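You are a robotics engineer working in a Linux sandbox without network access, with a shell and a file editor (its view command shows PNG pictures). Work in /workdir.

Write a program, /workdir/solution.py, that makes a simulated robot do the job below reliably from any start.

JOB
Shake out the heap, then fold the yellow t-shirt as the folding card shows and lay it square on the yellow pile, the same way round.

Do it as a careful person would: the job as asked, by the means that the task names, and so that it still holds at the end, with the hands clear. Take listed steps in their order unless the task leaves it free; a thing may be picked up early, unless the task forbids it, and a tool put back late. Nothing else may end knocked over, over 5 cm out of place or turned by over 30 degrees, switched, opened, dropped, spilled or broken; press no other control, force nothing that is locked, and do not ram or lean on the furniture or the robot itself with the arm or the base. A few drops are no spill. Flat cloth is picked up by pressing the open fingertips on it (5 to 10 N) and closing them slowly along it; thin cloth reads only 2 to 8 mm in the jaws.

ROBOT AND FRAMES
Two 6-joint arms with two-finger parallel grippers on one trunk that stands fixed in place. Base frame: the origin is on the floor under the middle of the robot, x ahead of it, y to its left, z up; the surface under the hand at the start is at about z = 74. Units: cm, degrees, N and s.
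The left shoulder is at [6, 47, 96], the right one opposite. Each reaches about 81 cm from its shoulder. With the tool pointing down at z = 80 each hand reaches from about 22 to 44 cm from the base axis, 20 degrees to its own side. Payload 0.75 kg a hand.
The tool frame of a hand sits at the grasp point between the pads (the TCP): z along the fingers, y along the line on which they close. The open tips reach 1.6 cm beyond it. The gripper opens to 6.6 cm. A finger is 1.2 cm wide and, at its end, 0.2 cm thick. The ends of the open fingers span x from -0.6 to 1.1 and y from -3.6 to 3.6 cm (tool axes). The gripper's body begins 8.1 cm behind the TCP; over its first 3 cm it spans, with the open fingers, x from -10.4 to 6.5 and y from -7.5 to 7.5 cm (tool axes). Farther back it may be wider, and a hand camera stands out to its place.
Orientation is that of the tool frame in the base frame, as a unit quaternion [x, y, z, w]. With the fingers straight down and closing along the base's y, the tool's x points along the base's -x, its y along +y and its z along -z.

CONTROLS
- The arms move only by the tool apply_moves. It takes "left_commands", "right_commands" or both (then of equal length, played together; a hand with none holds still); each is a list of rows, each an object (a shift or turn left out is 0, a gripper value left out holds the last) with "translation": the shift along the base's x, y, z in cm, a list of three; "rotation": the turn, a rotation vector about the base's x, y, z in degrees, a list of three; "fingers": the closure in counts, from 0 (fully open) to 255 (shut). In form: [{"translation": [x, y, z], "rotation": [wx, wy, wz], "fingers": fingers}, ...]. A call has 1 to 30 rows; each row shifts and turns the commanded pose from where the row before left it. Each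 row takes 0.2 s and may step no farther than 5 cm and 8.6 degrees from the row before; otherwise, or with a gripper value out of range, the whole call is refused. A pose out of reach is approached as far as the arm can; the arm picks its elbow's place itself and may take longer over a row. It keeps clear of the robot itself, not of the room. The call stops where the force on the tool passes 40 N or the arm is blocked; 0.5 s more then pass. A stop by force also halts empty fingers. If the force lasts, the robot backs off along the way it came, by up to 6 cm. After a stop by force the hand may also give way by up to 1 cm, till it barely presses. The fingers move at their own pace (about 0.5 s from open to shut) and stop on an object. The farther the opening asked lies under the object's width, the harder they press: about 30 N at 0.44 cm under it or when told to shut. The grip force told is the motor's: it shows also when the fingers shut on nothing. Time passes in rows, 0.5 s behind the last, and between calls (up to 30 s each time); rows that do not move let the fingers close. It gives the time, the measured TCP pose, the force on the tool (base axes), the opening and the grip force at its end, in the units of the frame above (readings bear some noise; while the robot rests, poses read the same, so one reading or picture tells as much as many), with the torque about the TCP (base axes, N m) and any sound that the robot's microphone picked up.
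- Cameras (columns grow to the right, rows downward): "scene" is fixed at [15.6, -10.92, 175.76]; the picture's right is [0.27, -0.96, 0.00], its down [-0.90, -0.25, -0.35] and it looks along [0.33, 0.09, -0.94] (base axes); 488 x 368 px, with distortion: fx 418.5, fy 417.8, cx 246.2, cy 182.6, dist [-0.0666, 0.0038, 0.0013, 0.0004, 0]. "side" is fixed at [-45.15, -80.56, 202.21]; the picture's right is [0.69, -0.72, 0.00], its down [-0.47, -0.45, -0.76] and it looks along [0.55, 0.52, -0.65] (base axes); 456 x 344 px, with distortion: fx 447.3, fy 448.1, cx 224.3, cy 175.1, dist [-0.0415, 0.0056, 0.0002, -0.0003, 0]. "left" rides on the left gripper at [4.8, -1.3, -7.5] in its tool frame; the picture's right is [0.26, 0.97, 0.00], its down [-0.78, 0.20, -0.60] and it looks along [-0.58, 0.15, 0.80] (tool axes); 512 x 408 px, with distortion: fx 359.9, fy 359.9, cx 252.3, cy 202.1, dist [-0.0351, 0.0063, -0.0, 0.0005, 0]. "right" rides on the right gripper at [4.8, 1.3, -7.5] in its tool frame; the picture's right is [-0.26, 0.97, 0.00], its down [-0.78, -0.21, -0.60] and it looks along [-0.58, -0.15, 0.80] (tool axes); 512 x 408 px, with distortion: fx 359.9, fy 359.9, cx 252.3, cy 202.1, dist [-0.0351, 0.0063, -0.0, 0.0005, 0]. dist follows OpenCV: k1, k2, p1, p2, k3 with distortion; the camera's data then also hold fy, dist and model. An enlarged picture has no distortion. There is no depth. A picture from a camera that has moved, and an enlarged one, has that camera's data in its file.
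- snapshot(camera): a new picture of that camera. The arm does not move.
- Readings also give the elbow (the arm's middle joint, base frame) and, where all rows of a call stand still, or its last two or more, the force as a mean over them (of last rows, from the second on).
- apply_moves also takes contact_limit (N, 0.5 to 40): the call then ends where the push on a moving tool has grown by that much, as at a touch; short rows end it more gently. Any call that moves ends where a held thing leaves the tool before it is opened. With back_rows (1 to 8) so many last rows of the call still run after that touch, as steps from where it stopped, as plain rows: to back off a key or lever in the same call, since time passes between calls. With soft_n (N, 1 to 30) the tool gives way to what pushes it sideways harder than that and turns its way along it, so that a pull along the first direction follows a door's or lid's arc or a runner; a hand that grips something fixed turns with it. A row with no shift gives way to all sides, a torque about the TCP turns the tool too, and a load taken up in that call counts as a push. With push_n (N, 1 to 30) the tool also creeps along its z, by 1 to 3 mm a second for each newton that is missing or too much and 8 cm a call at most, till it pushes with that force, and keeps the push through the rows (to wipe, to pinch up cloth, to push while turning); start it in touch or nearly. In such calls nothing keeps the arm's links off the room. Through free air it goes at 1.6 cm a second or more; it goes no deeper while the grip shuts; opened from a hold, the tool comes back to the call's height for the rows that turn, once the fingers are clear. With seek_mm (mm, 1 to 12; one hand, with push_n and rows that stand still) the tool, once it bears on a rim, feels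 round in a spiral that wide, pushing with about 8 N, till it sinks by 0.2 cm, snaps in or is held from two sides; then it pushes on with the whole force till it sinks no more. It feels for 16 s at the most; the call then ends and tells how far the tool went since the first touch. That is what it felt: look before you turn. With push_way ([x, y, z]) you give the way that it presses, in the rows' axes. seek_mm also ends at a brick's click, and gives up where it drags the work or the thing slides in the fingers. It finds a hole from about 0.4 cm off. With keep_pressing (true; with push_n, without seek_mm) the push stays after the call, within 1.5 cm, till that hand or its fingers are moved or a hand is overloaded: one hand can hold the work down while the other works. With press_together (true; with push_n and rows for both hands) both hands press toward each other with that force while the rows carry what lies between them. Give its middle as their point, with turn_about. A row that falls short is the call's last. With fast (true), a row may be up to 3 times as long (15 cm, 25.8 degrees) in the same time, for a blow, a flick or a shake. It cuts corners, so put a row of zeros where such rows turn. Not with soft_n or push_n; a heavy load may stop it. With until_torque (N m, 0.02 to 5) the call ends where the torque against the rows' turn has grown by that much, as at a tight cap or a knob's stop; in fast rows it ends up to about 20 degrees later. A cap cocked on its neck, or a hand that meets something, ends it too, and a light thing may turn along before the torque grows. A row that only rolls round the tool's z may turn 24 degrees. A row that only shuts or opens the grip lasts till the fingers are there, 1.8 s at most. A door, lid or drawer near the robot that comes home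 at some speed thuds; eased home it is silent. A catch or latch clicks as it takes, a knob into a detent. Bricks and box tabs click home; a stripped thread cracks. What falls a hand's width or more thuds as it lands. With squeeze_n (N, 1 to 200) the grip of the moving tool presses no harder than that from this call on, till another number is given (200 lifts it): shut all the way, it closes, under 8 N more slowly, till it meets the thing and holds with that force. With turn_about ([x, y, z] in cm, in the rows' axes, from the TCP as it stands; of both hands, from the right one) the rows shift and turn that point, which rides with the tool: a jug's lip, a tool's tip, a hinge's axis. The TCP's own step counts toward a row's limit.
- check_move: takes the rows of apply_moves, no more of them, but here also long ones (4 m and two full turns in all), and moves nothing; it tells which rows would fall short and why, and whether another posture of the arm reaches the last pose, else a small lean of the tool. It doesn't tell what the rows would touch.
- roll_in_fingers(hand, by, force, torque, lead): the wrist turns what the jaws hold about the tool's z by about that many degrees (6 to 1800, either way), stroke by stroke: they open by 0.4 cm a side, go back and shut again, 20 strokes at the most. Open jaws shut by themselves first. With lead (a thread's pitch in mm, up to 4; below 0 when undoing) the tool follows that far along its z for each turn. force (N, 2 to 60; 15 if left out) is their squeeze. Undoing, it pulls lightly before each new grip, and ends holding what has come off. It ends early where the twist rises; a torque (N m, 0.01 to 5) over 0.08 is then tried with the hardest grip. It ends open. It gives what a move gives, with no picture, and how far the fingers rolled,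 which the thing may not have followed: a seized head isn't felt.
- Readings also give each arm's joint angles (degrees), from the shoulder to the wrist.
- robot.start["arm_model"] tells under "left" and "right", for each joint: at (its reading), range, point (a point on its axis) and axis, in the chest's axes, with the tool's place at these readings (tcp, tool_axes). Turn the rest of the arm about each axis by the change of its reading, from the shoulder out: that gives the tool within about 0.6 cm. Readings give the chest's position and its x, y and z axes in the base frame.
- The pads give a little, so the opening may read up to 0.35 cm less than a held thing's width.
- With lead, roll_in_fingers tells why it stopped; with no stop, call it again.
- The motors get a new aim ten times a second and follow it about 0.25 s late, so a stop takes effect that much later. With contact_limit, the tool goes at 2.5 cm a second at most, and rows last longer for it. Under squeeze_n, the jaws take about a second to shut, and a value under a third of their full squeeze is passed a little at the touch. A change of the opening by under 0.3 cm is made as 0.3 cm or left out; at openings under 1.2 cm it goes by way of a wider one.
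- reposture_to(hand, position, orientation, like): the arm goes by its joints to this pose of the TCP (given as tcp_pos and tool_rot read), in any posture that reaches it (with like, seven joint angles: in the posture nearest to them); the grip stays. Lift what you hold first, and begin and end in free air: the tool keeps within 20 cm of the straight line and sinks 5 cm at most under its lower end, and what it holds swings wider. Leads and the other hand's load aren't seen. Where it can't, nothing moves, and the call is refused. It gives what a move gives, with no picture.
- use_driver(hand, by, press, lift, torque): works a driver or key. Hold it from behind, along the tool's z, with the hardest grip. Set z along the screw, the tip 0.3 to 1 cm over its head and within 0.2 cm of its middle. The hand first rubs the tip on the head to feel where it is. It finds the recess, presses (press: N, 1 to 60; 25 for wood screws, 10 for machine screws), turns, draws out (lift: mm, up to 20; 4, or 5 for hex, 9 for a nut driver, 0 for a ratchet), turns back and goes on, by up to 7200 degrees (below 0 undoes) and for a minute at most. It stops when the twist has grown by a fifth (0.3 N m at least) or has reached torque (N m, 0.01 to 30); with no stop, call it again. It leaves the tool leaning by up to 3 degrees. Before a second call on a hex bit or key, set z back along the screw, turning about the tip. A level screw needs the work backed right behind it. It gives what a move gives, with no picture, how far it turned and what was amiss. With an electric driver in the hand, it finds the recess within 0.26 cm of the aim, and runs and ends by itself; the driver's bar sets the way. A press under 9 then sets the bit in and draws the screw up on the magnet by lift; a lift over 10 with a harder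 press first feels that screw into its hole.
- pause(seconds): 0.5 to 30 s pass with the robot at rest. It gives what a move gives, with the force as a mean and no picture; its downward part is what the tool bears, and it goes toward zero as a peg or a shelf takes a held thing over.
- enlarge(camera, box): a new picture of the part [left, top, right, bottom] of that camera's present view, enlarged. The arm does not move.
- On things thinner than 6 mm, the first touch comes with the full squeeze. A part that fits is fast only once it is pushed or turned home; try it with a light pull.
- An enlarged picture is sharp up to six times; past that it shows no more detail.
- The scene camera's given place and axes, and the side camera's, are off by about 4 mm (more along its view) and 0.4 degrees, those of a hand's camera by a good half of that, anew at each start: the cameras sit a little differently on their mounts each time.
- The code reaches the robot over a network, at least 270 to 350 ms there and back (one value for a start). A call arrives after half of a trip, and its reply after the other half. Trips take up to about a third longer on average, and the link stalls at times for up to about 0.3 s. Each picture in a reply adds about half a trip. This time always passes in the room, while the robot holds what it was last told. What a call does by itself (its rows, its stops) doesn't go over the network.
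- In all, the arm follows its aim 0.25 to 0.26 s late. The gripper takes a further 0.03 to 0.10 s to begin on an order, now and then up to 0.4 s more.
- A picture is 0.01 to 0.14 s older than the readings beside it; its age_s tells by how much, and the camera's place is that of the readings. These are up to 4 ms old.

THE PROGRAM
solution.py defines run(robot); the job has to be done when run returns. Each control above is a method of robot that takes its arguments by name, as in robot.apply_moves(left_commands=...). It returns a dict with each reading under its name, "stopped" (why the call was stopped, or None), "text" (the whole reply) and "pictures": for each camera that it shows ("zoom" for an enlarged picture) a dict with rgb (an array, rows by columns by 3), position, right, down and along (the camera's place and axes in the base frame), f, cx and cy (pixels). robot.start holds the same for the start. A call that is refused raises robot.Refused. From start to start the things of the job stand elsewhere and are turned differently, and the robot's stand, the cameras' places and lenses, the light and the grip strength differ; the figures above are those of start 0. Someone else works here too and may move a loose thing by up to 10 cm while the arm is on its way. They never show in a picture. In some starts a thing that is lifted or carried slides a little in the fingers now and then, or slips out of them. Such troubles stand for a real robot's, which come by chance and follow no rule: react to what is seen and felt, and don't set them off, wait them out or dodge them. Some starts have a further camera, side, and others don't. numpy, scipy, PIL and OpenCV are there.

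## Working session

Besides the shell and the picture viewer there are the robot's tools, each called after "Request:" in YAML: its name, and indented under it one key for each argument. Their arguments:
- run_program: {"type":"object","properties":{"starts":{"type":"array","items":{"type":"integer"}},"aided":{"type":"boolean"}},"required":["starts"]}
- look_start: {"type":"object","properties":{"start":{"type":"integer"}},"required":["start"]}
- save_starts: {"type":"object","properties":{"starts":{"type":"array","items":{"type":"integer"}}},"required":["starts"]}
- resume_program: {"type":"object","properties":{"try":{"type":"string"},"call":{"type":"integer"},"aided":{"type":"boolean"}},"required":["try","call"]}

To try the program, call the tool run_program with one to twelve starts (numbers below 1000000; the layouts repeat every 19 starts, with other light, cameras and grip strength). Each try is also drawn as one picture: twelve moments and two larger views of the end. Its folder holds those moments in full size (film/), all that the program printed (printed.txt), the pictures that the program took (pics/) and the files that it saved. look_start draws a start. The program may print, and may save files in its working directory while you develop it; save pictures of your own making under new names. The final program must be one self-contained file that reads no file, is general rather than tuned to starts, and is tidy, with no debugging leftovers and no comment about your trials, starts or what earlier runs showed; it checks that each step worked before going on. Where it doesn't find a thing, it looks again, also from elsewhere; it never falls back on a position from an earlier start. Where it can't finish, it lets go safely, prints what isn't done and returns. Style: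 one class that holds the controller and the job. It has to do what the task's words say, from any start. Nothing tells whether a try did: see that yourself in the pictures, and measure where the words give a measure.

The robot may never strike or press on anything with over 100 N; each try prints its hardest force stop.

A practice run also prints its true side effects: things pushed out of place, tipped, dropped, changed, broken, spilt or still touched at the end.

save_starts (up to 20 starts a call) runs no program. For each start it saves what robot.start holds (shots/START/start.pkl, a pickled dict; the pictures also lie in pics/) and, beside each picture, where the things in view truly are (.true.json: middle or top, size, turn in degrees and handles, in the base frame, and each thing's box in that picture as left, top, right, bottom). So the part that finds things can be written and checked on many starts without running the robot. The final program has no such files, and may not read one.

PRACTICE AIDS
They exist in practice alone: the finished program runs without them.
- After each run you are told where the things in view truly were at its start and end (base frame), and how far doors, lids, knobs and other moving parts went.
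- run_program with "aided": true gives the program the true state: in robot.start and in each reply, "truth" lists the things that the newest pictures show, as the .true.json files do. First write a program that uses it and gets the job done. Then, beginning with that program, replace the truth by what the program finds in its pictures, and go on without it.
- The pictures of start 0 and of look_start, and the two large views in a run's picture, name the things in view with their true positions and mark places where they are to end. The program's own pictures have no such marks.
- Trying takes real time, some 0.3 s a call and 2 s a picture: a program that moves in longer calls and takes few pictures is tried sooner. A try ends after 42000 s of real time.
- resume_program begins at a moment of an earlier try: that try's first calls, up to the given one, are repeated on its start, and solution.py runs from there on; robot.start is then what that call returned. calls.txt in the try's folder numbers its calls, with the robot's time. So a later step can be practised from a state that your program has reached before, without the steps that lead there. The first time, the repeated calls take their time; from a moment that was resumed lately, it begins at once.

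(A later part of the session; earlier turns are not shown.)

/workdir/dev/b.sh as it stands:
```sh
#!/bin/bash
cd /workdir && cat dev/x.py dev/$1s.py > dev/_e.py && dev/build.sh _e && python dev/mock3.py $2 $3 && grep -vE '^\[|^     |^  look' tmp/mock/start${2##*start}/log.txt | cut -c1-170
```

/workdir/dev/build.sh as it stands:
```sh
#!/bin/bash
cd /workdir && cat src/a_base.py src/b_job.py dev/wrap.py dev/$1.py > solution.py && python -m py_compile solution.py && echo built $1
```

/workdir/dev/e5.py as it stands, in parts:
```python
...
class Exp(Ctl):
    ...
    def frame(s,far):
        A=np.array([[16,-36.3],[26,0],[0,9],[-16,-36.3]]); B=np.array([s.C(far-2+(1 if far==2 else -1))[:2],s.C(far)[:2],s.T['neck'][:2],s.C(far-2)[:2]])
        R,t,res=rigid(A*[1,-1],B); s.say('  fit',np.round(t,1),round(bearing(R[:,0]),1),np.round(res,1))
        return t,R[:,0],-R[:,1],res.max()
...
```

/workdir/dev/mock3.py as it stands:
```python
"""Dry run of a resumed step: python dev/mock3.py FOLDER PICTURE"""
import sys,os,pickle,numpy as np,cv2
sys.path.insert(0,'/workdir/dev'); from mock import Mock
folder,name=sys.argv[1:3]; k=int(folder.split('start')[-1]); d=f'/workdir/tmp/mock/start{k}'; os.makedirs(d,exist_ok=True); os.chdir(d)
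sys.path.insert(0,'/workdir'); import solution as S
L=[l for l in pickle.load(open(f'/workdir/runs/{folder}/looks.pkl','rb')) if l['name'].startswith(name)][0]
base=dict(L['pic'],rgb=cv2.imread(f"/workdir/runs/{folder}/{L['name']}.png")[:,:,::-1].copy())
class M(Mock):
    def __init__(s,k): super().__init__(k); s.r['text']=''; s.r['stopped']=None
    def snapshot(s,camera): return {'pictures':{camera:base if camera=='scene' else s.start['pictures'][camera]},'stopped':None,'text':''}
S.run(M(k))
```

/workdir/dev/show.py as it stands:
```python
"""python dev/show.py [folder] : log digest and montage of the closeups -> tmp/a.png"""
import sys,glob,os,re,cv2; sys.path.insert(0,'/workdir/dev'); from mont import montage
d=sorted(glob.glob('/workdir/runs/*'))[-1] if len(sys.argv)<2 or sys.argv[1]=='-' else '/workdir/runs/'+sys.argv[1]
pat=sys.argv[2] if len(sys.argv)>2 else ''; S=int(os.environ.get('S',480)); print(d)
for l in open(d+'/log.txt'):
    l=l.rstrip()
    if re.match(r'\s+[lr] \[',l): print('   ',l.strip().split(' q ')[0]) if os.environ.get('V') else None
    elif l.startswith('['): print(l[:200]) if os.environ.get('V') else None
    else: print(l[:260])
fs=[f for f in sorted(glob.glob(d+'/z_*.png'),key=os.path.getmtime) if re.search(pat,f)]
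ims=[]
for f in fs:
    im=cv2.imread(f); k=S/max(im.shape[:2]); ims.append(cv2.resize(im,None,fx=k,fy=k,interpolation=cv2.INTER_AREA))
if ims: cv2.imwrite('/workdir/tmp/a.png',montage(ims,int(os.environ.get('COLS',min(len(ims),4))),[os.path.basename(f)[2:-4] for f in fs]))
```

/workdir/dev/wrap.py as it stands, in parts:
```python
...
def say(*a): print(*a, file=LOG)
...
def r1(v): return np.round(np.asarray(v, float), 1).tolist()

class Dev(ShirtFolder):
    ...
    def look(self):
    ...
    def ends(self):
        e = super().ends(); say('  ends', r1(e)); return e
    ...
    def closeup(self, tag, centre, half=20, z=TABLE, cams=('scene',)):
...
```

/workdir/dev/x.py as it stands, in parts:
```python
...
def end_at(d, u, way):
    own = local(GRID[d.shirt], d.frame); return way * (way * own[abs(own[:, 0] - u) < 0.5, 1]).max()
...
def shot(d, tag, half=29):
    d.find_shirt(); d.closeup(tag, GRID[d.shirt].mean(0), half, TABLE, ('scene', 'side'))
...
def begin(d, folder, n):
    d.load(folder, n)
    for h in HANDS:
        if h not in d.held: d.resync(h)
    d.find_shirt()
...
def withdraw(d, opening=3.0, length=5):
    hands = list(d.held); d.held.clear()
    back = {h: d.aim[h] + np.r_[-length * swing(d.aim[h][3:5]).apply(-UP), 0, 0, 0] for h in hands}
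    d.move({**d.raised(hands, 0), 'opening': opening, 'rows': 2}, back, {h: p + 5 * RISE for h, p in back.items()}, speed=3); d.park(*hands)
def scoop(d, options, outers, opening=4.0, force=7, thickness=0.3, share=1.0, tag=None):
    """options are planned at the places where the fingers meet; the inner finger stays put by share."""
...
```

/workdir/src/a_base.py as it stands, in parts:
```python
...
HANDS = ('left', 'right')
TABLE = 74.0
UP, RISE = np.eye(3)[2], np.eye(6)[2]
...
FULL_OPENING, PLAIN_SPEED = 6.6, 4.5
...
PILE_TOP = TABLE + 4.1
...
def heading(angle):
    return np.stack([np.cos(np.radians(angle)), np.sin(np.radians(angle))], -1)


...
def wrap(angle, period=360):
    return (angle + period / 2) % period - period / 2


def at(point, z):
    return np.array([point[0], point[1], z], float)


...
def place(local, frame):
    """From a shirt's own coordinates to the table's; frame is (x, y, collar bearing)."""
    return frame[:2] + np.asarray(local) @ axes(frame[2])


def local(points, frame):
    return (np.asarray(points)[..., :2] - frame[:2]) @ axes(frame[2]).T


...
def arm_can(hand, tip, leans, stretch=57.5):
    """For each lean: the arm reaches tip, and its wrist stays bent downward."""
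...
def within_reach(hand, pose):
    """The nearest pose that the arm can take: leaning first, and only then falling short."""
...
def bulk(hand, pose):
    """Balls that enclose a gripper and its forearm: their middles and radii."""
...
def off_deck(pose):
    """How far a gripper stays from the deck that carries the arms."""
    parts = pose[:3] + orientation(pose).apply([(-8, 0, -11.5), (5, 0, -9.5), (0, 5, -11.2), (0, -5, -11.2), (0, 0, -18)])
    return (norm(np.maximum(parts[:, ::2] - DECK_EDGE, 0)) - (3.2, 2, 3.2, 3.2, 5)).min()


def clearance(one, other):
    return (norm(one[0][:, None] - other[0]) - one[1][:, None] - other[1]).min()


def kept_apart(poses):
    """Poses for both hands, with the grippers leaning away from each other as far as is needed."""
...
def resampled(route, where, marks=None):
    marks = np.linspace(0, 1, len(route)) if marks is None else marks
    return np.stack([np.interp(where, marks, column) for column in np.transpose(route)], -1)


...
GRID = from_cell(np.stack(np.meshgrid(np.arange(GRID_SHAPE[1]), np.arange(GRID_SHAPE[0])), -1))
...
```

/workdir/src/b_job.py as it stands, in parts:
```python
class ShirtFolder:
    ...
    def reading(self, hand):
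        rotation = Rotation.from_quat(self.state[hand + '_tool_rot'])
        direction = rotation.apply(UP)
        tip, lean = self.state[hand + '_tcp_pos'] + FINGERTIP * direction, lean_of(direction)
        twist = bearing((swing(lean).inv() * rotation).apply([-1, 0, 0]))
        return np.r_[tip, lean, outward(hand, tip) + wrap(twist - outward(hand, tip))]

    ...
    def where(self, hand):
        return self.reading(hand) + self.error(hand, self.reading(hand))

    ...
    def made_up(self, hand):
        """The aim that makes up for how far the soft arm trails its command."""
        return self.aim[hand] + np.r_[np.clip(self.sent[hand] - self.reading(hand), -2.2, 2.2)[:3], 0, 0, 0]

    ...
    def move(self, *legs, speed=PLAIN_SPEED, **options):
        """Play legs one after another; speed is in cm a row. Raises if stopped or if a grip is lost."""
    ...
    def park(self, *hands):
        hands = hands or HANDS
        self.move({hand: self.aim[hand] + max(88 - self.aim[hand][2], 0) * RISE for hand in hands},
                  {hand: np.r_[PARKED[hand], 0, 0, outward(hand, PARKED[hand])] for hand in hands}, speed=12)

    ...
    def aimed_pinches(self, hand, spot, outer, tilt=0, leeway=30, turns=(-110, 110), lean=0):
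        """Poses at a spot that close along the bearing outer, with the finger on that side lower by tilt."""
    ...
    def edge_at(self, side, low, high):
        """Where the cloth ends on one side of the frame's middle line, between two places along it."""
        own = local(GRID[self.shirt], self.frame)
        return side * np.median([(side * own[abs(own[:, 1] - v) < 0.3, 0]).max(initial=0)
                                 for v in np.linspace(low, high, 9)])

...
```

```bash
cd /workdir && cat >> dev/x.py <<'E'
def take_collar_end(d, inner=4.5, opening=6.0, tilts=(8, 16), force=9, u0=8.0):
    fold, collar = d.ends()
    mid = sum(d.edge_at(s, fold + 3, collar - 6) for s in (1, -1)) / 2
    shoulder = np.mean([end_at(d, mid + s * u0, 1) for s in (1, -1)])
    spots = {h: np.array([mid + s * u0, shoulder - inner]) for h, s in zip(HANDS, (-1, 1))}
    say('  spots', {h: r1(s) for h, s in spots.items()}, 'mid', r1(mid), 'shoulder', r1(shoulder), 'width', r1([d.edge_at(s, fold + 3, collar - 6) for s in (1, -1)]))
    outers = {h: d.frame[2] for h in HANDS}
    scoop(d, {h: d.aimed_pinches(h, place(spots[h], d.frame), outers[h], t, 32, turns) for h, t, turns in zip(HANDS, tilts, ((10, 110), (90, 165)))}, outers, opening, force, thickness=2.0)
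    d.memo.update(base=np.r_[place((mid, fold), d.frame), d.frame[2]], length=collar - fold)
    d.memo.update(own={h: local(d.where(h), d.memo['base']) for h in HANDS}, twists={h: d.aim[h][5] for h in HANDS})
def holding(d, frame, v, z, lean=(0, 0)):
    """frame lies on the fold and faces the way that the collar did"""
    m = d.memo
    return kept_apart({h: np.r_[at(place((0.97 * m['own'][h][0], v), frame), z), lean[h] if isinstance(lean, dict) else lean, m['twists'][h] + frame[2] - m['base'][2]] for h in HANDS})
def route(d, stages, **k):
    for p in stages: say('   ', {h: r1(p[h]) for h in HANDS}, r1(clearance(*(bulk(h, p[h]) for h in HANDS))), r1([off_deck(p[h]) for h in HANDS]))
    d.move({h: [p[h] for p in stages] for h in HANDS}, **k)
def on_pile(d, along=0):
    base = d.memo['base']
    return np.r_[place((0, along - d.memo['length'] / 2), d.pile), base[2] + wrap(d.pile[2] + 180 - base[2] + 90) - 90]
def lift_and_turn(d):
    m = d.memo; base = m['base']; hang = np.mean([m['own'][h][1] for h in HANDS]); high = PILE_TOP + hang + 4
    up = [holding(d, base, v, z) for v, z in ((hang - 1, TABLE + 6), (0.7 * hang, TABLE + 0.75 * hang), (0.5 * hang, TABLE + hang + 2), (0.5 * hang, high))]
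    start = np.r_[place((0, 0.5 * hang), base), base[2]]; end = on_pile(d, 2.5)
    route(d, up + [holding(d, start + s * (end - start), 0, high) for s in np.linspace(0.1, 1, 10)], speed=3.5)
    d.closeup('hang', end[:2], 25, high - 10, ('scene', 'side'))
def lay_on_pile(d, leans, short=1.0, end_z=3.5):
    m = d.memo; hang = np.mean([m['own'][h][1] for h in HANDS]); end = on_pile(d)
    path = resampled([(2.5, hang + 4), (3, hang - 0.5), (0.5 * hang, 0.75 * hang), (0.8 * hang, 0.45 * hang), (hang - short, end_z)], np.linspace(0, 1, 9))
    route(d, [holding(d, end, -v, PILE_TOP + z, {h: s * np.array(leans[h]) for h in HANDS}) for (v, z), s in zip(path, np.linspace(0, 1, 9))], speed=3)
    say('  at', {h: r1(local(d.where(h), d.pile)) for h in HANDS})
    d.closeup('down', d.pile, 22, PILE_TOP, ('scene', 'side'))
E
cat > dev/e6s.py <<'E'
def main(d):
    begin(d, '028_start3', 123)
    take_collar_end(d)
    d.closeup('grip', GRID[d.shirt].mean(0), 22, TABLE, ('scene',))
    lift_and_turn(d)
    lay_on_pile(d, {'left': (-30, -5), 'right': (-25, 30)})
    withdraw(d, 4.0)
    d.look(); d.closeup('free', d.pile, 20, PILE_TOP, ('scene', 'side')); say(d.T)
E
dev/b.sh e6 028_start3 v03
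```

```text
built _e
variant {}
  ends [-12.3, 12.0]
  spots {'left': [-7.0, 6.6], 'right': [9.0, 6.6]} mid 1.0 shoulder 11.1 width [11.5, -9.4]
  scoop {'left': [31.4, -8.2, 74.0, 29.1, -0.2, -16.3], 'right': [47.4, -9.2, 74.0, 0.7, 16.0, 177.4]} {'left': 6.0, 'right': 6.0}
  widths [0.3, 0.3] {'left': [0.0, 0.1], 'right': [-0.0, -0.1]}
    {'left': [31.7, -7.3, 80.0, 14.9, -21.6, -16.3], 'right': [47.2, -8.2, 80.0, -11.6, 14.8, 177.4]} 1.8 [6.3, 22.7]
    {'left': [32.0, -2.6, 88.1, 13.5, -18.7, -16.3], 'right': [47.4, -3.5, 88.1, -5.3, 26.6, 177.4]} 2.4 [13.1, 25.2]
    {'left': [32.2, 1.1, 94.8, 9.1, -14.0, -16.3], 'right': [47.7, 0.2, 94.8, 6.4, 31.6, 177.4]} 1.6 [20.3, 26.8]
    {'left': [32.2, 1.1, 100.9, 9.5, -16.2, -16.3], 'right': [47.7, 0.2, 100.9, 12.5, 34.0, 177.4]} 2.3 [25.9, 29.9]
    {'left': [31.4, 4.5, 100.9, 6.5, -12.7, -24.9], 'right': [46.5, 1.3, 100.9, 12.8, 35.7, 168.9]} 2.2 [26.3, 29.7]
    {'left': [30.7, 7.8, 100.9, 4.4, -10.1, -33.5], 'right': [45.2, 2.4, 100.9, 14.3, 33.6, 160.3]} 1.3 [26.6, 29.5]
    {'left': [30.2, 11.1, 100.9, 3.8, -10.6, -42.0], 'right': [43.7, 3.6, 100.9, 14.1, 34.7, 151.7]} 1.6 [26.5, 29.4]
    {'left': [29.8, 14.2, 100.9, 3.2, -11.1, -50.6], 'right': [42.1, 4.8, 100.9, 14.0, 35.7, 143.2]} 1.9 [26.5, 28.0]
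    {'left': [29.6, 17.3, 100.9, 2.5, -11.4, -59.2], 'right': [40.3, 6.1, 100.9, 14.0, 37.1, 134.6]} 2.5 [26.6, 26.5]
    {'left': [29.5, 20.2, 100.9, 1.3, -7.8, -67.7], 'right': [38.4, 7.6, 100.9, 14.5, 34.4, 126.0]} 1.4 [27.2, 25.7]
    {'left': [29.5, 23.0, 100.9, 0.9, -7.9, -76.3], 'right': [36.4, 9.2, 100.9, 14.4, 36.0, 117.5]} 2.1 [27.5, 24.7]
    {'left': [29.6, 25.7, 100.9, 0.2, -4.0, -84.9], 'right': [34.4, 11.0, 100.9, 14.5, 34.1, 108.9]} 1.3 [27.6, 24.3]
    {'left': [29.7, 28.2, 100.9, 0.0, -4.0, -93.4], 'right': [32.3, 12.9, 100.9, 14.3, 36.5, 100.3]} 2.3 [27.6, 23.7]
    {'left': [29.8, 30.5, 100.9, 0.0, 0.0, -102.0], 'right': [30.1, 15.0, 100.9, 14.0, 35.9, 91.7]} 1.8 [27.7, 23.7]
    {'left': [29.8, 30.5, 100.9, 0.0, -0.0, -102.0], 'right': [30.1, 15.0, 100.9, 14.0, 35.9, 91.7]} 1.8 [27.7, 23.7]
    {'left': [30.1, 30.5, 98.7, -3.8, -0.6, -102.0], 'right': [30.4, 15.0, 98.7, 9.3, 35.4, 91.7]} 1.8 [26.1, 22.3]
    {'left': [30.3, 30.5, 96.4, -7.5, -1.2, -102.0], 'right': [30.6, 15.0, 96.4, 4.8, 35.4, 91.7]} 2.0 [24.4, 20.8]
    {'left': [33.6, 30.5, 94.3, -11.2, -1.9, -102.0], 'right': [33.8, 15.1, 94.3, 3.1, 39.1, 91.7]} 3.0 [24.3, 19.9]
    {'left': [36.8, 30.6, 92.2, -15.0, -2.5, -102.0], 'right': [37.0, 15.1, 92.2, 1.8, 43.6, 91.7]} 4.2 [24.8, 19.5]
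    {'left': [39.6, 30.7, 89.4, -18.8, -3.1, -102.0], 'right': [39.9, 15.2, 89.4, 0.6, 48.6, 91.7]} 5.6 [25.1, 19.1]
    {'left': [42.4, 30.7, 86.6, -22.5, -3.8, -102.0], 'right': [42.7, 15.2, 86.6, 0.8, 55.7, 91.7]} 7.4 [26.2, 19.1]
    {'left': [43.8, 30.7, 84.1, -26.2, -4.4, -102.0], 'right': [44.1, 15.2, 84.1, 0.3, 62.5, 91.7]} 9.1 [26.7, 19.0]
    {'left': [45.2, 30.7, 81.6, -30.0, -5.0, -102.0], 'right': [45.5, 15.3, 81.6, -0.4, 68.9, 91.7]} 10.7 [27.6, 19.6]
  at {'left': [7.7, 5.7], 'right': [-7.7, 5.7]}
{'name': 'yellow t-shirt', 'centre': [44.9, -8.4, 77.5], 'corners': [[33.3, -5.5, 74.3], [50.2, -16.9, 79.9], [54.6, -8.5, 77.1], [43.0, 3.9, 74.5]], 'top_z': 84.3, 'own_
== end call 138 wall 1 t 20.6
```

Request:
resume_program:
  try: "028_start3"
  call: 123
  aided: true

```text
start 3: the program ran to its end; ended at 268 s after 15 calls; force stops 0; side effects: none; picture: runs/029_start3/film.png
truly, at the start (base frame, cm): yellow t-shirt middle [44.9, -8.4, 77.5], its own corners (two of the hem, then the upper outer ends) [[47.4, -14.4, 74.1], [42.6, -9.3, 74.1], [45.9, 2.2, 74.1], [48.7, -5.9, 74.1]], the middle of its top edge [47.1, -6.7, 81.6], 17% lying open; folded yellow t-shirt middle [40.7, 22.7, 77.1], turned -85.0 degrees; folded yellow t-shirt middle [41.9, 23.5, 75.0], turned -87.0 degrees
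truly, at the end (base frame, cm): yellow t-shirt middle [37.2, 20.7, 80.2], its own corners (two of the hem, then the upper outer ends) [[46.2, 26.1, 78.8], [50.8, 18.7, 79.6], [38.6, 25.2, 79.2], [40.9, 22.1, 81.1]], the middle of its top edge [41.2, 14.2, 82.4], 27% lying open; amethyst box middle [33.5, -62.8, 75.7], turned -85.0 degrees; malachite box middle [33.5, -52.6, 75.7], turned -96.0 degrees; brown carton left bottom flap middle [35.0, -78.5, 74.8], turned to 0.0 degrees (shut 90.0, open 0.0); pyrite box middle [42.7, -62.8, 75.7], turned -93.0 degrees; brown carton front bottom flap middle [34.6, -82.0, 74.2], turned to 0.0 degrees (shut 90.0, open 0.0); azurite box middle [42.7, -52.6, 75.7], turned -83.0 degrees; brown carton left wall middle [43.0, -78.5, 74.8], turned to 2.0 degrees (shut 90.0, open 0.0); brown carton middle [43.0, -82.0, 74.2], turned -90.0 degrees; brown carton left top flap middle [51.0, -78.5, 74.8], turned to 0.0 degrees (shut 90.0, open 0.0); brown carton back bottom flap middle [34.6, -96.0, 75.1], turned to 0.0 degrees (shut 90.0, open 0.0)
truly, parts that move: brown carton left bottom flap turns from 90 (shut) to 0 (open) degrees: 0 at the start, 0 to 0 on the way, 0 at the end; brown carton front bottom flap turns from 90 (shut) to 0 (open) degrees: 0 at the start, 0 to 0 on the way, 0 at the end; brown carton left wall turns from 90 (shut) to 0 (open) degrees: 2 at the start, 2 to 2 on the way, 2 at the end; brown carton left top flap turns from 90 (shut) to 0 (open) degrees: 0 at the start, 0 to 0 on the way, 0 at the end; brown carton back bottom flap turns from 90 (shut) to 0 (open) degrees: 0 at the start, 0 to 0 on the way, 0 at the end
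```

```bash
cd /workdir && V=1 S=600 COLS=3 python dev/show.py | grep -v "^    {" | cut -c1-220 | tail -40
```

```text
/workdir/runs/029_start3
variant {}
  look v01_start 124 T [[37.1, -11.4, 75.3], [46.7, -12.2, 75.6], [38.0, -2.8, 75.7], [44.1, -5.9, 74.5]] neck [40.0, -13.2, 74.3] open 0.27 top 78.9 pile [39.6, 22.9, 1.0]
  ends [-12.2, 12.0]
  spots {'left': [-7.0, 6.6], 'right': [9.0, 6.6]} mid 1.0 shoulder 11.1 width [11.5, -9.4]
  scoop {'left': [31.4, -8.2, 74.0, 29.1, -0.2, -16.3], 'right': [47.4, -9.2, 74.0, 0.7, 16.0, 177.4]} {'left': 6.0, 'right': 6.0}
[125] start 16r wall 8 t 246.5  left joints allow a turn about the tool's z of: [110.0, -90.0] | right joints allow a turn about the tool's z of: [320.0, -20.0]
    l [30.7, -10.2, 77.3, 33.7, -7.5, -16.2] err [0.1, 0.8, -0.5] F [0.7, -1.7, 0.5] w 6.05
    r [47.5, -12.9, 77.9, -0.8, 15.4, 176.9] err [0.3, -0.7, 0.1] F [0.9, 0.6, 0.2] w 6.05
[126] start 10r push wall 49 t 249.9  left joints allow a turn about the tool's z of: [110.0, -90.0] | right joints allow a turn about the tool's z of: [320.0, -20.0]
    l [31.0, -8.6, 75.1, 32.1, -3.6, -16.9] err [-0.3, 0.3, -1.8] F [-0.4, 0.3, 6.3] w 0.24
    r [47.4, -9.3, 74.2, -0.7, 15.8, 177.0] err [0.4, -0.8, -2.1] F [-2.7, -3.8, 8.2] w 0.68
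  widths [0.24, 0.68] {'left': [-0.4, -0.4], 'right': [0.0, -0.2]}
[128] start 25r wall 130 t 256.3  left joints allow a turn about the tool's z of: [100.0, -240.0] | right joints allow a turn about the tool's z of: [190.0, -150.0]
    l [30.1, 31.1, 101.2, -0.9, -0.5, -101.8] err [0.2, 0.3, 0.1] F [2.4, -2.2, 1.1] w 0.2
    r [30.4, 14.2, 100.2, 13.4, 35.1, 92.2] err [0.2, -0.7, -0.9] F [-1.9, -5.9, -1.8] w 0.37
[131] start 9r wall 174 t 260.0  left joints allow a turn about the tool's z of: [80.0, -260.0] | right joints allow a turn about the tool's z of: [280.0, -70.0]
    l [44.9, 31.7, 81.6, -31.4, -5.3, -101.4] err [-0.4, 0.6, 0.0] F [-4.7, 0.8, -0.5] w 0.2
    r [45.4, 14.6, 80.5, 0.5, 70.6, 91.3] err [-0.3, -0.7, -1.1] F [-3.2, -4.0, 1.7] w 0.37
  at {'left': [8.7, 5.5], 'right': [-8.5, 5.7]}
[134] start 6r wall 215 t 263.2  left joints allow a turn about the tool's z of: [90.0, -260.0] | right joints allow a turn about the tool's z of: [280.0, -70.0]
    l [47.5, 32.1, 89.4, -32.9, -5.1, -101.8] err [-0.4, 0.6, -1.5] F [-0.7, 0.2, -1.5] w 4.01
    r [45.7, 10.0, 86.3, -0.6, 68.8, 90.6] err [0.2, -0.6, -2.1] F [2.9, 3.7, -1.3] w 4.05
[135] start 12r wall 222 t 266.5  left joints allow a turn about the tool's z of: [170.0, -170.0] | right joints allow a turn about the tool's z of: [170.0, -180.0]
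    l [20.2, 62.3, 104.0, -0.7, 0.1, 46.2] err [0.2, 0.4, -0.0] F [0.2, 0.6, 0.0] w 4.01
    r [20.3, -65.6, 104.0, -0.5, 0.5, -53.0] err [0.4, 0.3, 0.0] F [-1.0, 0.5, -0.5] w 4.05
  look v02_start 136 T [[46.2, 26.1, 78.8], [50.8, 18.7, 79.6], [38.6, 25.2, 79.2], [40.9, 22.1, 81.1]] neck [41.2, 14.2, 82.4] open 0.27 top 84.3 pile [39.6, 22.9, 1.0]
{'name': 'yellow t-shirt', 'centre': [37.2, 20.7, 80.2], 'corners': [[27.7, 29.7, 79.2], [30.7, 12.6, 81.2], [51.5, 14.5, 79.4], [50.6, 32.1, 78.8]], 'top_z': 84.3, 'own_corners': [[46.2, 26.1, 78.8], [50.8, 18.7, 79.6],
== end call 138 wall 225 t 266.5
```

View /workdir/tmp/a.png

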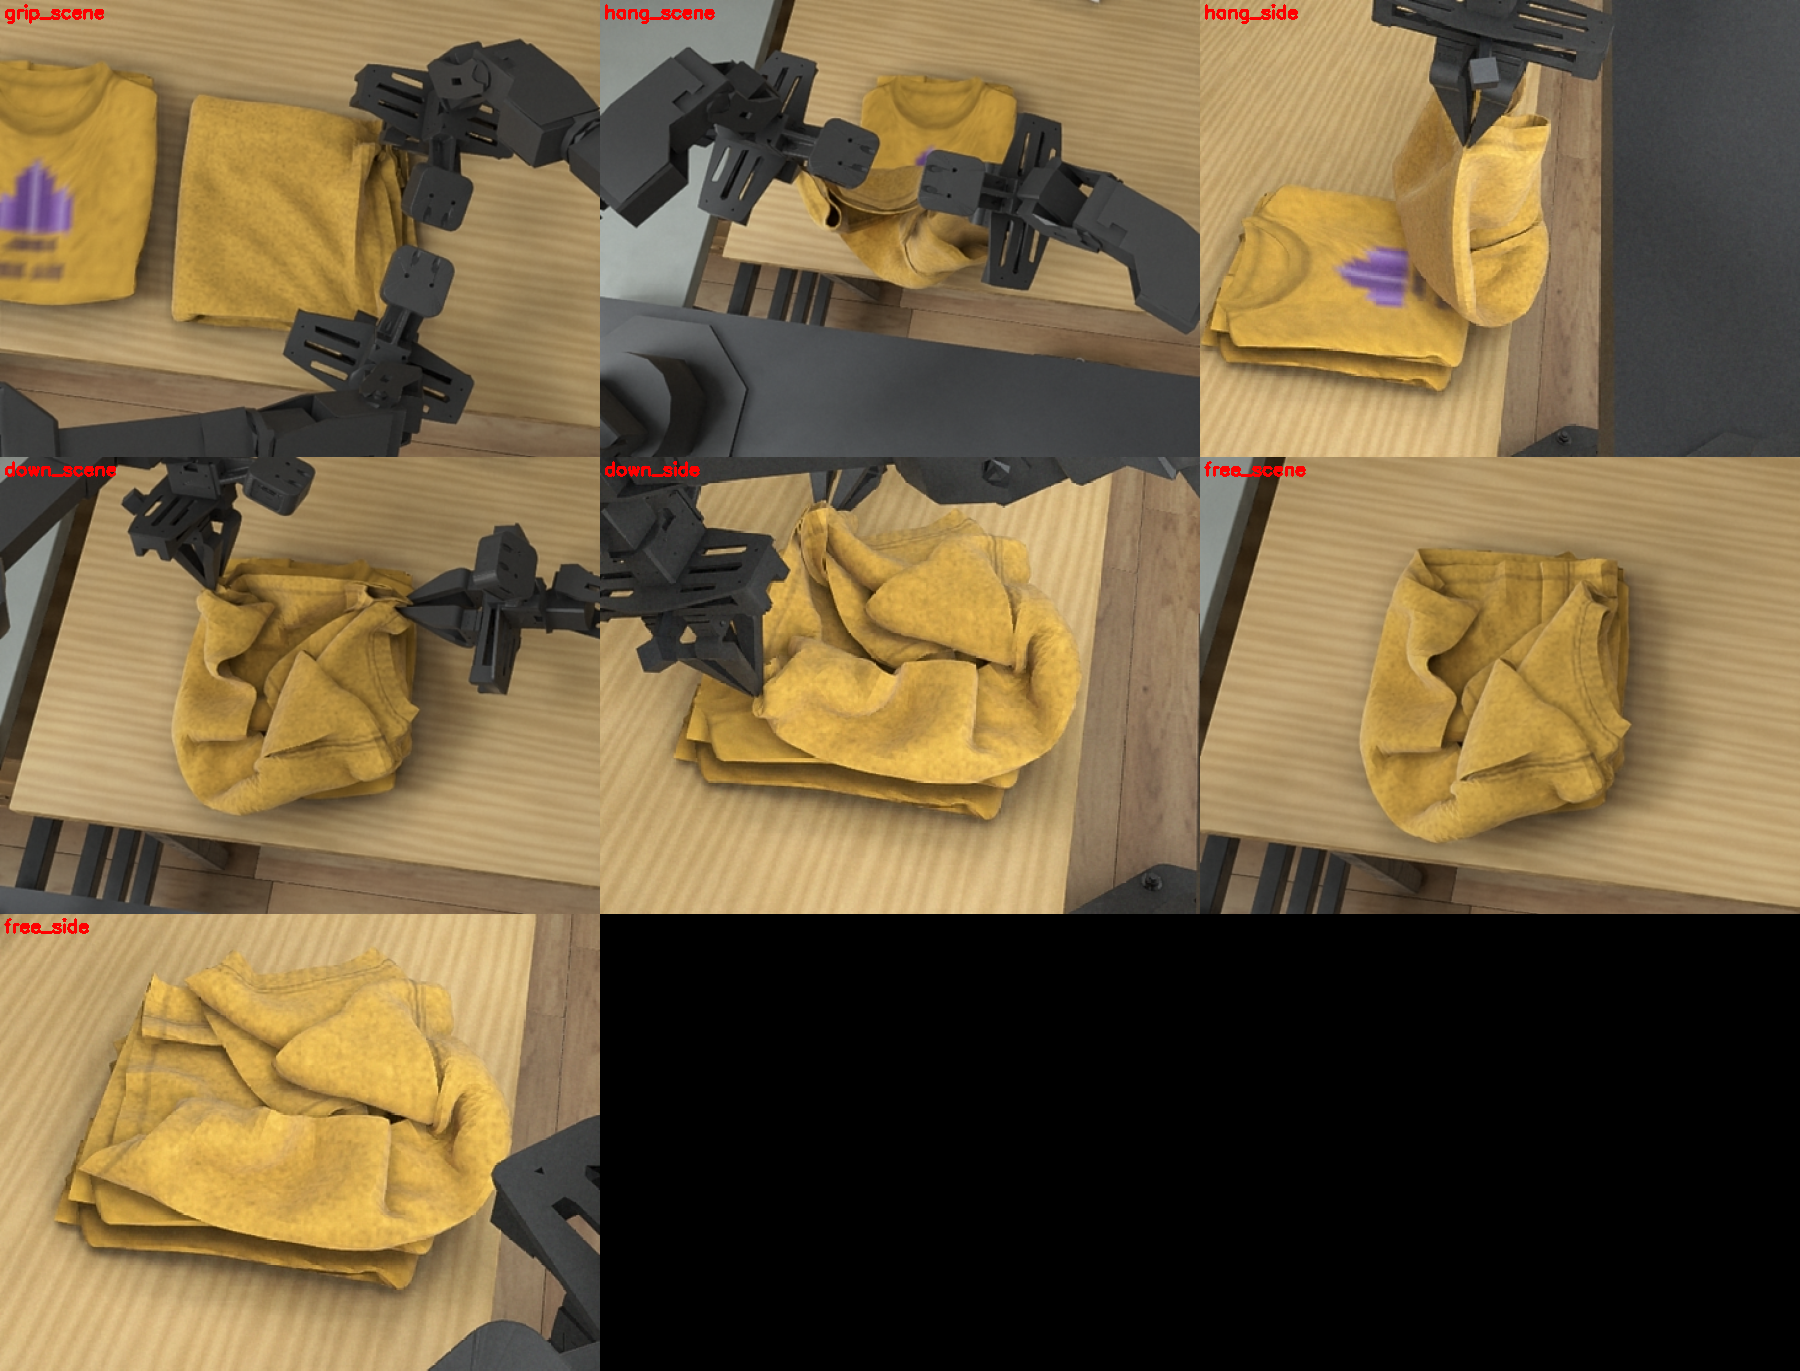

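```bash
cd /workdir && ls runs/029_start3
```

```text
calls.txt
film
film.png
log.txt
looks.pkl
pics
printed.txt
solution.py
states.pkl
v01_start.png
v02_start.png
z_down_scene.pkl
z_down_scene.png
z_down_side.pkl
z_down_side.png
z_free_scene.pkl
z_free_scene.png
z_free_side.pkl
z_free_side.png
z_grip_scene.pkl
z_grip_scene.png
z_hang_scene.pkl
z_hang_scene.png
z_hang_side.pkl
z_hang_side.png
```

```bash
cd /workdir && cat >> dev/x.py <<'E'
def level(d, hand, point, twist, z=TABLE, lean=0):
    leans = lean + np.array(sorted(np.arange(-50, 51, 1.0), key=abs)); tip = at(point, z)
    error = d.error(hand, within_reach(hand, np.r_[tip, 0, 0, 0]))[:3]
    ok = arm_can(hand, tip - error, leans[:, None] * heading(twist), 57.5)
    return np.r_[tip, leans[ok.argmax()] * heading(twist), twist]
def packet(d):
    fold, collar = d.ends(); far, near = (d.edge_at(s, fold + 3, collar - 6) for s in (1, -1))
    return np.r_[place(((far + near) / 2, (fold + collar) / 2), d.frame), d.frame[2]], (far - near) / 2, (collar - fold) / 2
def turn_packet(d, goal=(43, -10, -180), force=3, offsets=(-4.5, 3.5), gap=0.5):
    start, half, _ = packet(d); turn = goal[2] - start[2]; R = max(goal[0] - start[0], 0)
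    say('  packet', r1(start), round(half, 1))
    frames = [np.r_[place((R * np.sin(a), R * (1 - np.cos(a))), start), start[2] - np.degrees(a)] for a in np.radians(np.linspace(0, -turn, 13))]
    frames.append(np.r_[frames[-1][0], min(goal[1], frames[-1][1]), goal[2]])
    def cage(f, gap, z=TABLE): return {h: level(d, h, place((s * (half + gap), v), f), f[2] + t, z) for h, s, v, t in zip(HANDS, (-1, 1), offsets, (90, 270))}
    wide = cage(start, 2.5)
    d.move({**{h: p + 12 * RISE for h, p in wide.items()}, 'opening': FULL_OPENING, 'speed': 12}, {}, {**{h: p + 1.5 * RISE for h, p in wide.items()}, 'speed': 3.5})
    sag = {h: (d.made_up(h) - d.aim[h]) * RISE for h in HANDS}
    stages = [cage(f, gap) for f in frames]
    for p in stages[::3]: say('   ', {h: r1(p[h]) for h in HANDS}, r1(clearance(*(bulk(h, p[h]) for h in HANDS))), r1([off_deck(p[h]) for h in HANDS]))
    d.move({h: wide[h] + sag[h] for h in HANDS}, {'rows': 3}, {h: [p[h] + sag[h] for p in stages] for h in HANDS}, speed=2, push_n=force, push_way=[0, 0, -1])
    for h in HANDS: d.sent[h][2] = d.aim[h][2] = d.reading(h)[2] - 0.3
    d.closeup('caged', frames[-1], 22, TABLE, ('scene',))
    wide = cage(frames[-1], 2.5, TABLE + 0.7)
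    d.move(wide, {h: p + 8 * RISE for h, p in wide.items()}); d.park()
    d.frame = frames[-1]
E
cat > dev/e7s.py <<'E'
def main(d):
    begin(d, '028_start3', 123)
    turn_packet(d, (44, -9, -180))
    shot(d, 'turned', 20); say(r1(packet(d)[0]), packet(d)[1:])
E
dev/b.sh e7 028_start3 v03
```

```text
built _e
variant {}
  ends [-12.3, 12.0]
  packet [39.8, -2.0, -93.3] 10.5
    {'left': [29.1, 3.1, 74.0, 0.0, -0.0, -3.3], 'right': [50.5, -6.1, 74.0, 19.0, -1.1, 176.7]} 2.6 [4.3, 18.0]
    {'left': [33.3, 6.3, 74.0, 0.0, -0.0, -25.0], 'right': [49.8, -10.2, 74.0, 8.2, -3.8, 155.0]} 2.8 [8.8, 19.9]
    {'left': [38.4, 7.7, 74.0, 0.0, -0.0, -46.6], 'right': [47.6, -13.7, 74.0, -0.0, 0.0, 133.4]} 3.6 [13.8, 21.1]
    {'left': [43.6, 7.2, 74.0, 0.0, -0.0, -68.3], 'right': [44.3, -16.1, 74.0, -0.0, 0.0, 111.7]} 3.6 [18.0, 18.6]
    {'left': [48.3, 4.7, 74.0, 0.0, -14.0, -90.0], 'right': [40.3, -17.2, 74.0, 0.0, 0.0, 90.0]} 5.7 [22.2, 14.4]
  ends [-5.4, 14.6]
  ends [-5.4, 14.6]
== end call 132 wall 1 t 13.6
```

Request:
resume_program:
  try: "028_start3"
  call: 123
  aided: true

```text
start 3: the program ran to its end; ended at 259 s after 9 calls; force stops 0; side effects: none; picture: runs/030_start3/film.png
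truly, at the start (base frame, cm): yellow t-shirt middle [44.9, -8.4, 77.5], its own corners (two of the hem, then the upper outer ends) [[47.4, -14.4, 74.1], [42.6, -9.3, 74.1], [45.9, 2.2, 74.1], [48.7, -5.9, 74.1]], the middle of its top edge [47.1, -6.7, 81.6], 17% lying open; folded yellow t-shirt middle [40.7, 22.7, 77.1], turned -85.0 degrees; folded yellow t-shirt middle [41.9, 23.5, 75.0], turned -87.0 degrees
truly, at the end (base frame, cm): yellow t-shirt middle [48.4, -5.8, 75.2], its own corners (two of the hem, then the upper outer ends) [[37.4, -5.1, 75.3], [39.6, -14.6, 75.3], [45.9, -3.5, 75.7], [44.7, -10.2, 74.5]], the middle of its top edge [36.6, -8.6, 74.2], 27% lying open; amethyst box middle [33.5, -62.8, 75.7], turned -85.0 degrees; malachite box middle [33.5, -52.6, 75.7], turned -96.0 degrees; brown carton left bottom flap middle [35.0, -78.5, 74.8], turned to 0.0 degrees (shut 90.0, open 0.0); pyrite box middle [42.7, -62.8, 75.7], turned -93.0 degrees; brown carton front bottom flap middle [34.6, -82.0, 74.2], turned to 0.0 degrees (shut 90.0, open 0.0); azurite box middle [42.7, -52.6, 75.7], turned -83.0 degrees; brown carton left wall middle [43.0, -78.5, 74.8], turned to 2.0 degrees (shut 90.0, open 0.0); brown carton middle [43.0, -82.0, 74.2], turned -90.0 degrees; brown carton left top flap middle [51.0, -78.5, 74.8], turned to 0.0 degrees (shut 90.0, open 0.0); brown carton back bottom flap middle [34.6, -96.0, 75.1], turned to 0.0 degrees (shut 90.0, open 0.0)
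truly, parts that move: brown carton left bottom flap turns from 90 (shut) to 0 (open) degrees: 0 at the start, 0 to 0 on the way, 0 at the end; brown carton front bottom flap turns from 90 (shut) to 0 (open) degrees: 0 at the start, 0 to 0 on the way, 0 at the end; brown carton left wall turns from 90 (shut) to 0 (open) degrees: 2 at the start, 2 to 2 on the way, 2 at the end; brown carton left top flap turns from 90 (shut) to 0 (open) degrees: 0 at the start, 0 to 0 on the way, 0 at the end; brown carton back bottom flap turns from 90 (shut) to 0 (open) degrees: 0 at the start, 0 to 0 on the way, 0 at the end
```

```bash
cd /workdir && V=1 S=600 COLS=3 python dev/show.py | grep -v "^    {" | cut -c1-220 | tail -40
```

```text
/workdir/runs/030_start3
variant {}
  look v01_start 124 T [[37.1, -11.4, 75.3], [46.7, -12.2, 75.6], [38.0, -2.8, 75.7], [44.1, -5.9, 74.5]] neck [40.0, -13.2, 74.3] open 0.27 top 78.9 pile [39.6, 22.9, 1.0]
  ends [-12.2, 12.0]
  packet [39.8, -2.0, -93.3] 10.5
[125] start 18r wall 5 t 246.8  left joints allow a turn about the tool's z of: [230.0, -110.0] | right joints allow a turn about the tool's z of: [290.0, -50.0]
    l [27.2, 4.0, 75.4, 0.7, 0.7, -3.2] err [0.2, 0.8, -0.1] F [0.8, -1.3, 0.3] w 6.6
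    r [52.7, -7.0, 75.5, 23.4, -1.8, 176.8] err [0.2, -0.7, -0.0] F [1.7, 1.4, 0.1] w 6.6
[126] start 23r push wall 52 t 252.4  left joints allow a turn about the tool's z of: [110.0, -230.0] | right joints allow a turn about the tool's z of: [220.0, -120.0]
    l [48.7, 3.8, 73.7, -0.4, -21.5, -88.9] err [0.5, 1.9, -0.4] F [-1.5, 4.9, 2.5] w 6.6
    r [40.1, -19.6, 74.0, -0.3, 0.7, 91.0] err [-0.2, 0.5, -0.1] F [2.6, 4.8, 2.5] w 6.6
[128] start 3r wall 73 t 254.4  left joints allow a turn about the tool's z of: [120.0, -220.0] | right joints allow a turn about the tool's z of: [220.0, -120.0]
    l [47.7, 5.3, 81.1, -1.7, -15.7, -89.7] err [-0.5, 1.4, -1.6] F [2.2, -1.7, -0.8] w 6.6
    r [39.9, -22.8, 82.1, -2.3, -0.3, 89.7] err [-0.3, -0.8, -0.6] F [-0.4, -1.0, -1.6] w 6.6
[129] start 9r wall 78 t 257.4  left joints allow a turn about the tool's z of: [170.0, -170.0] | right joints allow a turn about the tool's z of: [170.0, -170.0]
    l [20.0, 62.3, 104.7, -0.1, 0.1, 46.9] err [0.0, 0.4, 0.7] F [-1.4, -1.5, -2.6] w 6.6
    r [20.0, -66.2, 104.3, -0.5, -0.1, -53.4] err [0.2, -0.3, 0.3] F [-1.0, 0.6, -1.9] w 6.6
  look v02_start 130 T [[37.4, -5.1, 75.3], [39.6, -14.6, 75.3], [45.9, -3.5, 75.7], [44.7, -10.2, 74.5]] neck [36.6, -8.6, 74.2] open 0.27 top 78.9 pile [39.6, 22.9, 1.0]
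  ends [-15.4, 9.7]
  ends [-15.4, 9.7]
[46.6, -5.9, -180.0] (np.float64(10.100000000000001), np.float64(12.57))
== end call 132 wall 81 t 257.4
```

View /workdir/tmp/a.png

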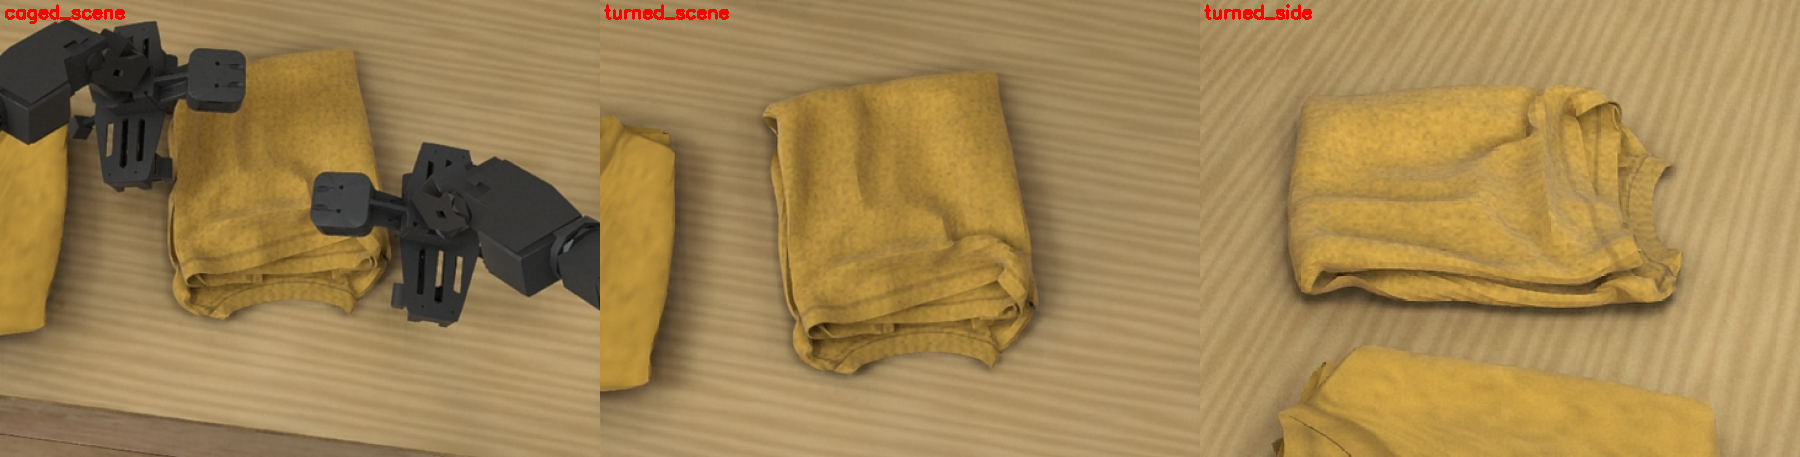

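```bash
cd /workdir && cat >> dev/x.py <<'E'
def take_collar_end(d, inner=4.5, opening=6.3, tilts=(17, 17), askews=(-30, 10), force=9, inside=(3.2, 2.6)):
    fold, collar = d.ends()
    sides = [d.edge_at(s, collar - 9, collar - 3) for s in (-1, 1)]; sides[1] -= 0.5
    mid = sum(d.edge_at(s, fold + 3, collar - 6) for s in (1, -1)) / 2 - 0.25
    shoulder = np.mean([end_at(d, mid + s * 8, 1) for s in (1, -1)])
    spots = {h: np.array([e - s * i, shoulder - inner]) for h, s, e, i in zip(HANDS, (-1, 1), sides, inside)}
    say('  spots', {h: r1(s) for h, s in spots.items()}, 'mid', r1(mid), 'shoulder', r1(shoulder), 'sides', r1(sides))
    outers = {h: d.frame[2] + a for h, a in zip(HANDS, askews)}
    scoop(d, {h: d.aimed_pinches(h, place(spots[h], d.frame), outers[h], t, 20, turns) for h, t, turns in zip(HANDS, tilts, ((0, 110), (90, 160)))}, outers, opening, force, thickness=2.0)
    d.memo.update(base=np.r_[place((mid, fold), d.frame), d.frame[2]], length=collar - fold)
    d.memo.update(own={h: local(d.where(h), d.memo['base']) for h in HANDS}, twists={h: d.aim[h][5] for h in HANDS})
def holding(d, frame, v, z, flipped, lean=(0, 0)):
    """frame lies on the fold and faces the way that the collar did"""
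    m = d.memo; askew = {h: wrap(m['twists'][h] + 90 - m['base'][2], 180) for h in HANDS}
    return kept_apart({h: np.r_[at(place((0.97 * m['own'][h][0], v), frame), z), lean[h] if isinstance(lean, dict) else lean, m['twists'][h] + frame[2] - m['base'][2] - 2 * flipped * askew[h]] for h in HANDS})
def lift_and_turn(d):
    m = d.memo; base = m['base']; hang = np.mean([m['own'][h][1] for h in HANDS]); high = PILE_TOP + hang + 4
    up = [holding(d, base, v, z, f) for v, z, f in ((hang - 1, TABLE + 6, 0.1), (0.7 * hang, TABLE + 0.75 * hang, 0.3), (0.5 * hang, TABLE + hang + 2, 0.4), (0.5 * hang, high, 0.5))]
    start = np.r_[place((0, 0.5 * hang), base), base[2]]; end = on_pile(d, 2.5)
    route(d, up + [holding(d, start + s * (end - start), 0, high, 0.5) for s in np.linspace(0.1, 1, 10)], speed=3.5)
    d.closeup('hang', end[:2], 25, high - 10, ('scene', 'side'))
def lay_on_pile(d, leans, short=1.0, end_z=3.5):
    m = d.memo; hang = np.mean([m['own'][h][1] for h in HANDS]); end = on_pile(d)
    path = resampled([(2.5, hang + 4), (3, hang - 0.5), (0.5 * hang, 0.75 * hang), (0.8 * hang, 0.45 * hang), (hang - short, end_z)], np.linspace(0, 1, 9))
    route(d, [holding(d, end, -v, PILE_TOP + z, 0.5 + s / 2, {h: s * np.array(leans[h]) for h in HANDS}) for (v, z), s in zip(path, np.linspace(0, 1, 9))], speed=3)
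    say('  at', {h: r1(local(d.where(h), d.pile)) for h in HANDS})
    d.closeup('down', d.pile, 22, PILE_TOP, ('scene', 'side'))
E
cat > dev/e6s.py <<'E'
def main(d):
    begin(d, '028_start3', 123)
    take_collar_end(d)
    d.closeup('grip', GRID[d.shirt].mean(0), 22, TABLE, ('side',))
    lift_and_turn(d)
    lay_on_pile(d, {'left': (-20, -22), 'right': (-18, 30)})
    withdraw(d, 4.0)
    d.look(); d.closeup('free', d.pile, 20, PILE_TOP, ('scene', 'side')); say(d.T)
E
dev/b.sh e6 028_start3 v03 | sed -n '1,12p;26,32p'
```

```text
built _e
variant {}
  ends [-12.3, 12.0]
  spots {'left': [-5.8, 6.5], 'right': [8.1, 6.5]} mid 0.8 shoulder 11.0 sides [-9.0, 10.7]
  scoop {'left': [32.6, -8.2, 74.0, 27.8, -1.3, -40.3], 'right': [46.4, -9.0, 74.0, -3.0, 16.7, 190.2]} {'left': 6.3, 'right': 6.3}
  widths [0.3, 0.3] {'left': [0.0, 0.1], 'right': [-0.0, -0.1]}
    {'left': [32.8, -7.3, 80.0, 17.3, -26.1, -32.9], 'right': [46.2, -8.0, 80.0, -13.4, 18.0, 187.5]} 2.7 [7.1, 22.0]
    {'left': [33.1, -2.6, 88.1, 14.1, -20.5, -18.1], 'right': [46.5, -3.4, 88.1, -6.3, 26.1, 182.1]} 2.4 [13.4, 24.5]
    {'left': [33.3, 1.1, 94.8, 9.0, -14.4, -10.7], 'right': [46.7, 0.3, 94.8, 5.7, 31.5, 179.4]} 1.3 [20.7, 26.2]
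    {'left': [33.3, 1.1, 100.9, 10.1, -17.9, -3.3], 'right': [46.7, 0.3, 100.9, 11.8, 33.9, 176.7]} 1.7 [26.2, 29.5]
    {'left': [32.5, 4.2, 100.9, 6.3, -13.0, -11.9], 'right': [45.6, 1.5, 100.9, 11.8, 35.0, 168.1]} 1.6 [26.6, 29.5]
    {'left': [31.8, 7.4, 100.9, 4.2, -10.3, -20.4], 'right': [44.3, 2.7, 100.9, 13.5, 33.2, 159.6]} 1.2 [26.8, 29.3]
    {'left': [39.6, 29.3, 89.4, -12.5, -13.8, -65.9], 'right': [39.8, 15.9, 89.4, 4.4, 47.8, 82.6]} 7.1 [24.4, 18.8]
    {'left': [42.4, 29.3, 86.5, -15.0, -16.5, -61.2], 'right': [42.6, 15.9, 86.5, 4.9, 54.0, 80.9]} 9.6 [25.3, 18.8]
    {'left': [43.8, 29.4, 84.1, -17.5, -19.2, -56.6], 'right': [44.0, 15.9, 84.1, 4.7, 60.1, 79.2]} 11.9 [25.6, 18.7]
    {'left': [45.1, 29.4, 81.6, -20.0, -22.0, -52.0], 'right': [45.4, 16.0, 81.6, 5.9, 68.2, 77.5]} 14.6 [26.2, 18.8]
  at {'left': [6.3, 5.6], 'right': [-7.1, 5.6]}
{'name': 'yellow t-shirt', 'centre': [44.9, -8.4, 77.5], 'corners': [[33.3, -5.5, 74.3], [50.2, -16.9, 79.9], [54.6, -8.5, 77.1], [43.0, 3.9, 74.5]], 'top_z': 84.3, 'own_
== end call 138 wall 1 t 21.0
```

Request:
resume_program:
  try: "028_start3"
  call: 123
  aided: true

```text
start 3: the program ran to its end; ended at 273 s after 15 calls; force stops 0; side effects: none; picture: runs/031_start3/film.png
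truly, at the start (base frame, cm): yellow t-shirt middle [44.9, -8.4, 77.5], its own corners (two of the hem, then the upper outer ends) [[47.4, -14.4, 74.1], [42.6, -9.3, 74.1], [45.9, 2.2, 74.1], [48.7, -5.9, 74.1]], the middle of its top edge [47.1, -6.7, 81.6], 17% lying open; folded yellow t-shirt middle [40.7, 22.7, 77.1], turned -85.0 degrees; folded yellow t-shirt middle [41.9, 23.5, 75.0], turned -87.0 degrees
truly, at the end (base frame, cm): yellow t-shirt middle [39.1, 24.4, 79.9], its own corners (two of the hem, then the upper outer ends) [[48.6, 25.2, 80.4], [50.8, 17.9, 79.6], [40.2, 25.4, 78.9], [37.9, 20.7, 81.8]], the middle of its top edge [46.7, 23.1, 80.1], 24% lying open; amethyst box middle [33.5, -62.8, 75.7], turned -85.0 degrees; malachite box middle [33.5, -52.6, 75.7], turned -96.0 degrees; brown carton left bottom flap middle [35.0, -78.5, 74.8], turned to 0.0 degrees (shut 90.0, open 0.0); pyrite box middle [42.7, -62.8, 75.7], turned -93.0 degrees; brown carton front bottom flap middle [34.6, -82.0, 74.2], turned to 0.0 degrees (shut 90.0, open 0.0); azurite box middle [42.7, -52.6, 75.7], turned -83.0 degrees; brown carton left wall middle [43.0, -78.5, 74.8], turned to 2.0 degrees (shut 90.0, open 0.0); brown carton middle [43.0, -82.0, 74.2], turned -90.0 degrees; brown carton left top flap middle [51.0, -78.5, 74.8], turned to 0.0 degrees (shut 90.0, open 0.0); brown carton back bottom flap middle [34.6, -96.0, 75.1], turned to 0.0 degrees (shut 90.0, open 0.0)
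truly, parts that move: brown carton left bottom flap turns from 90 (shut) to 0 (open) degrees: 0 at the start, 0 to 0 on the way, 0 at the end; brown carton front bottom flap turns from 90 (shut) to 0 (open) degrees: 0 at the start, 0 to 0 on the way, 0 at the end; brown carton left wall turns from 90 (shut) to 0 (open) degrees: 2 at the start, 2 to 2 on the way, 2 at the end; brown carton left top flap turns from 90 (shut) to 0 (open) degrees: 0 at the start, 0 to 0 on the way, 0 at the end; brown carton back bottom flap turns from 90 (shut) to 0 (open) degrees: 0 at the start, 0 to 0 on the way, 0 at the end
```

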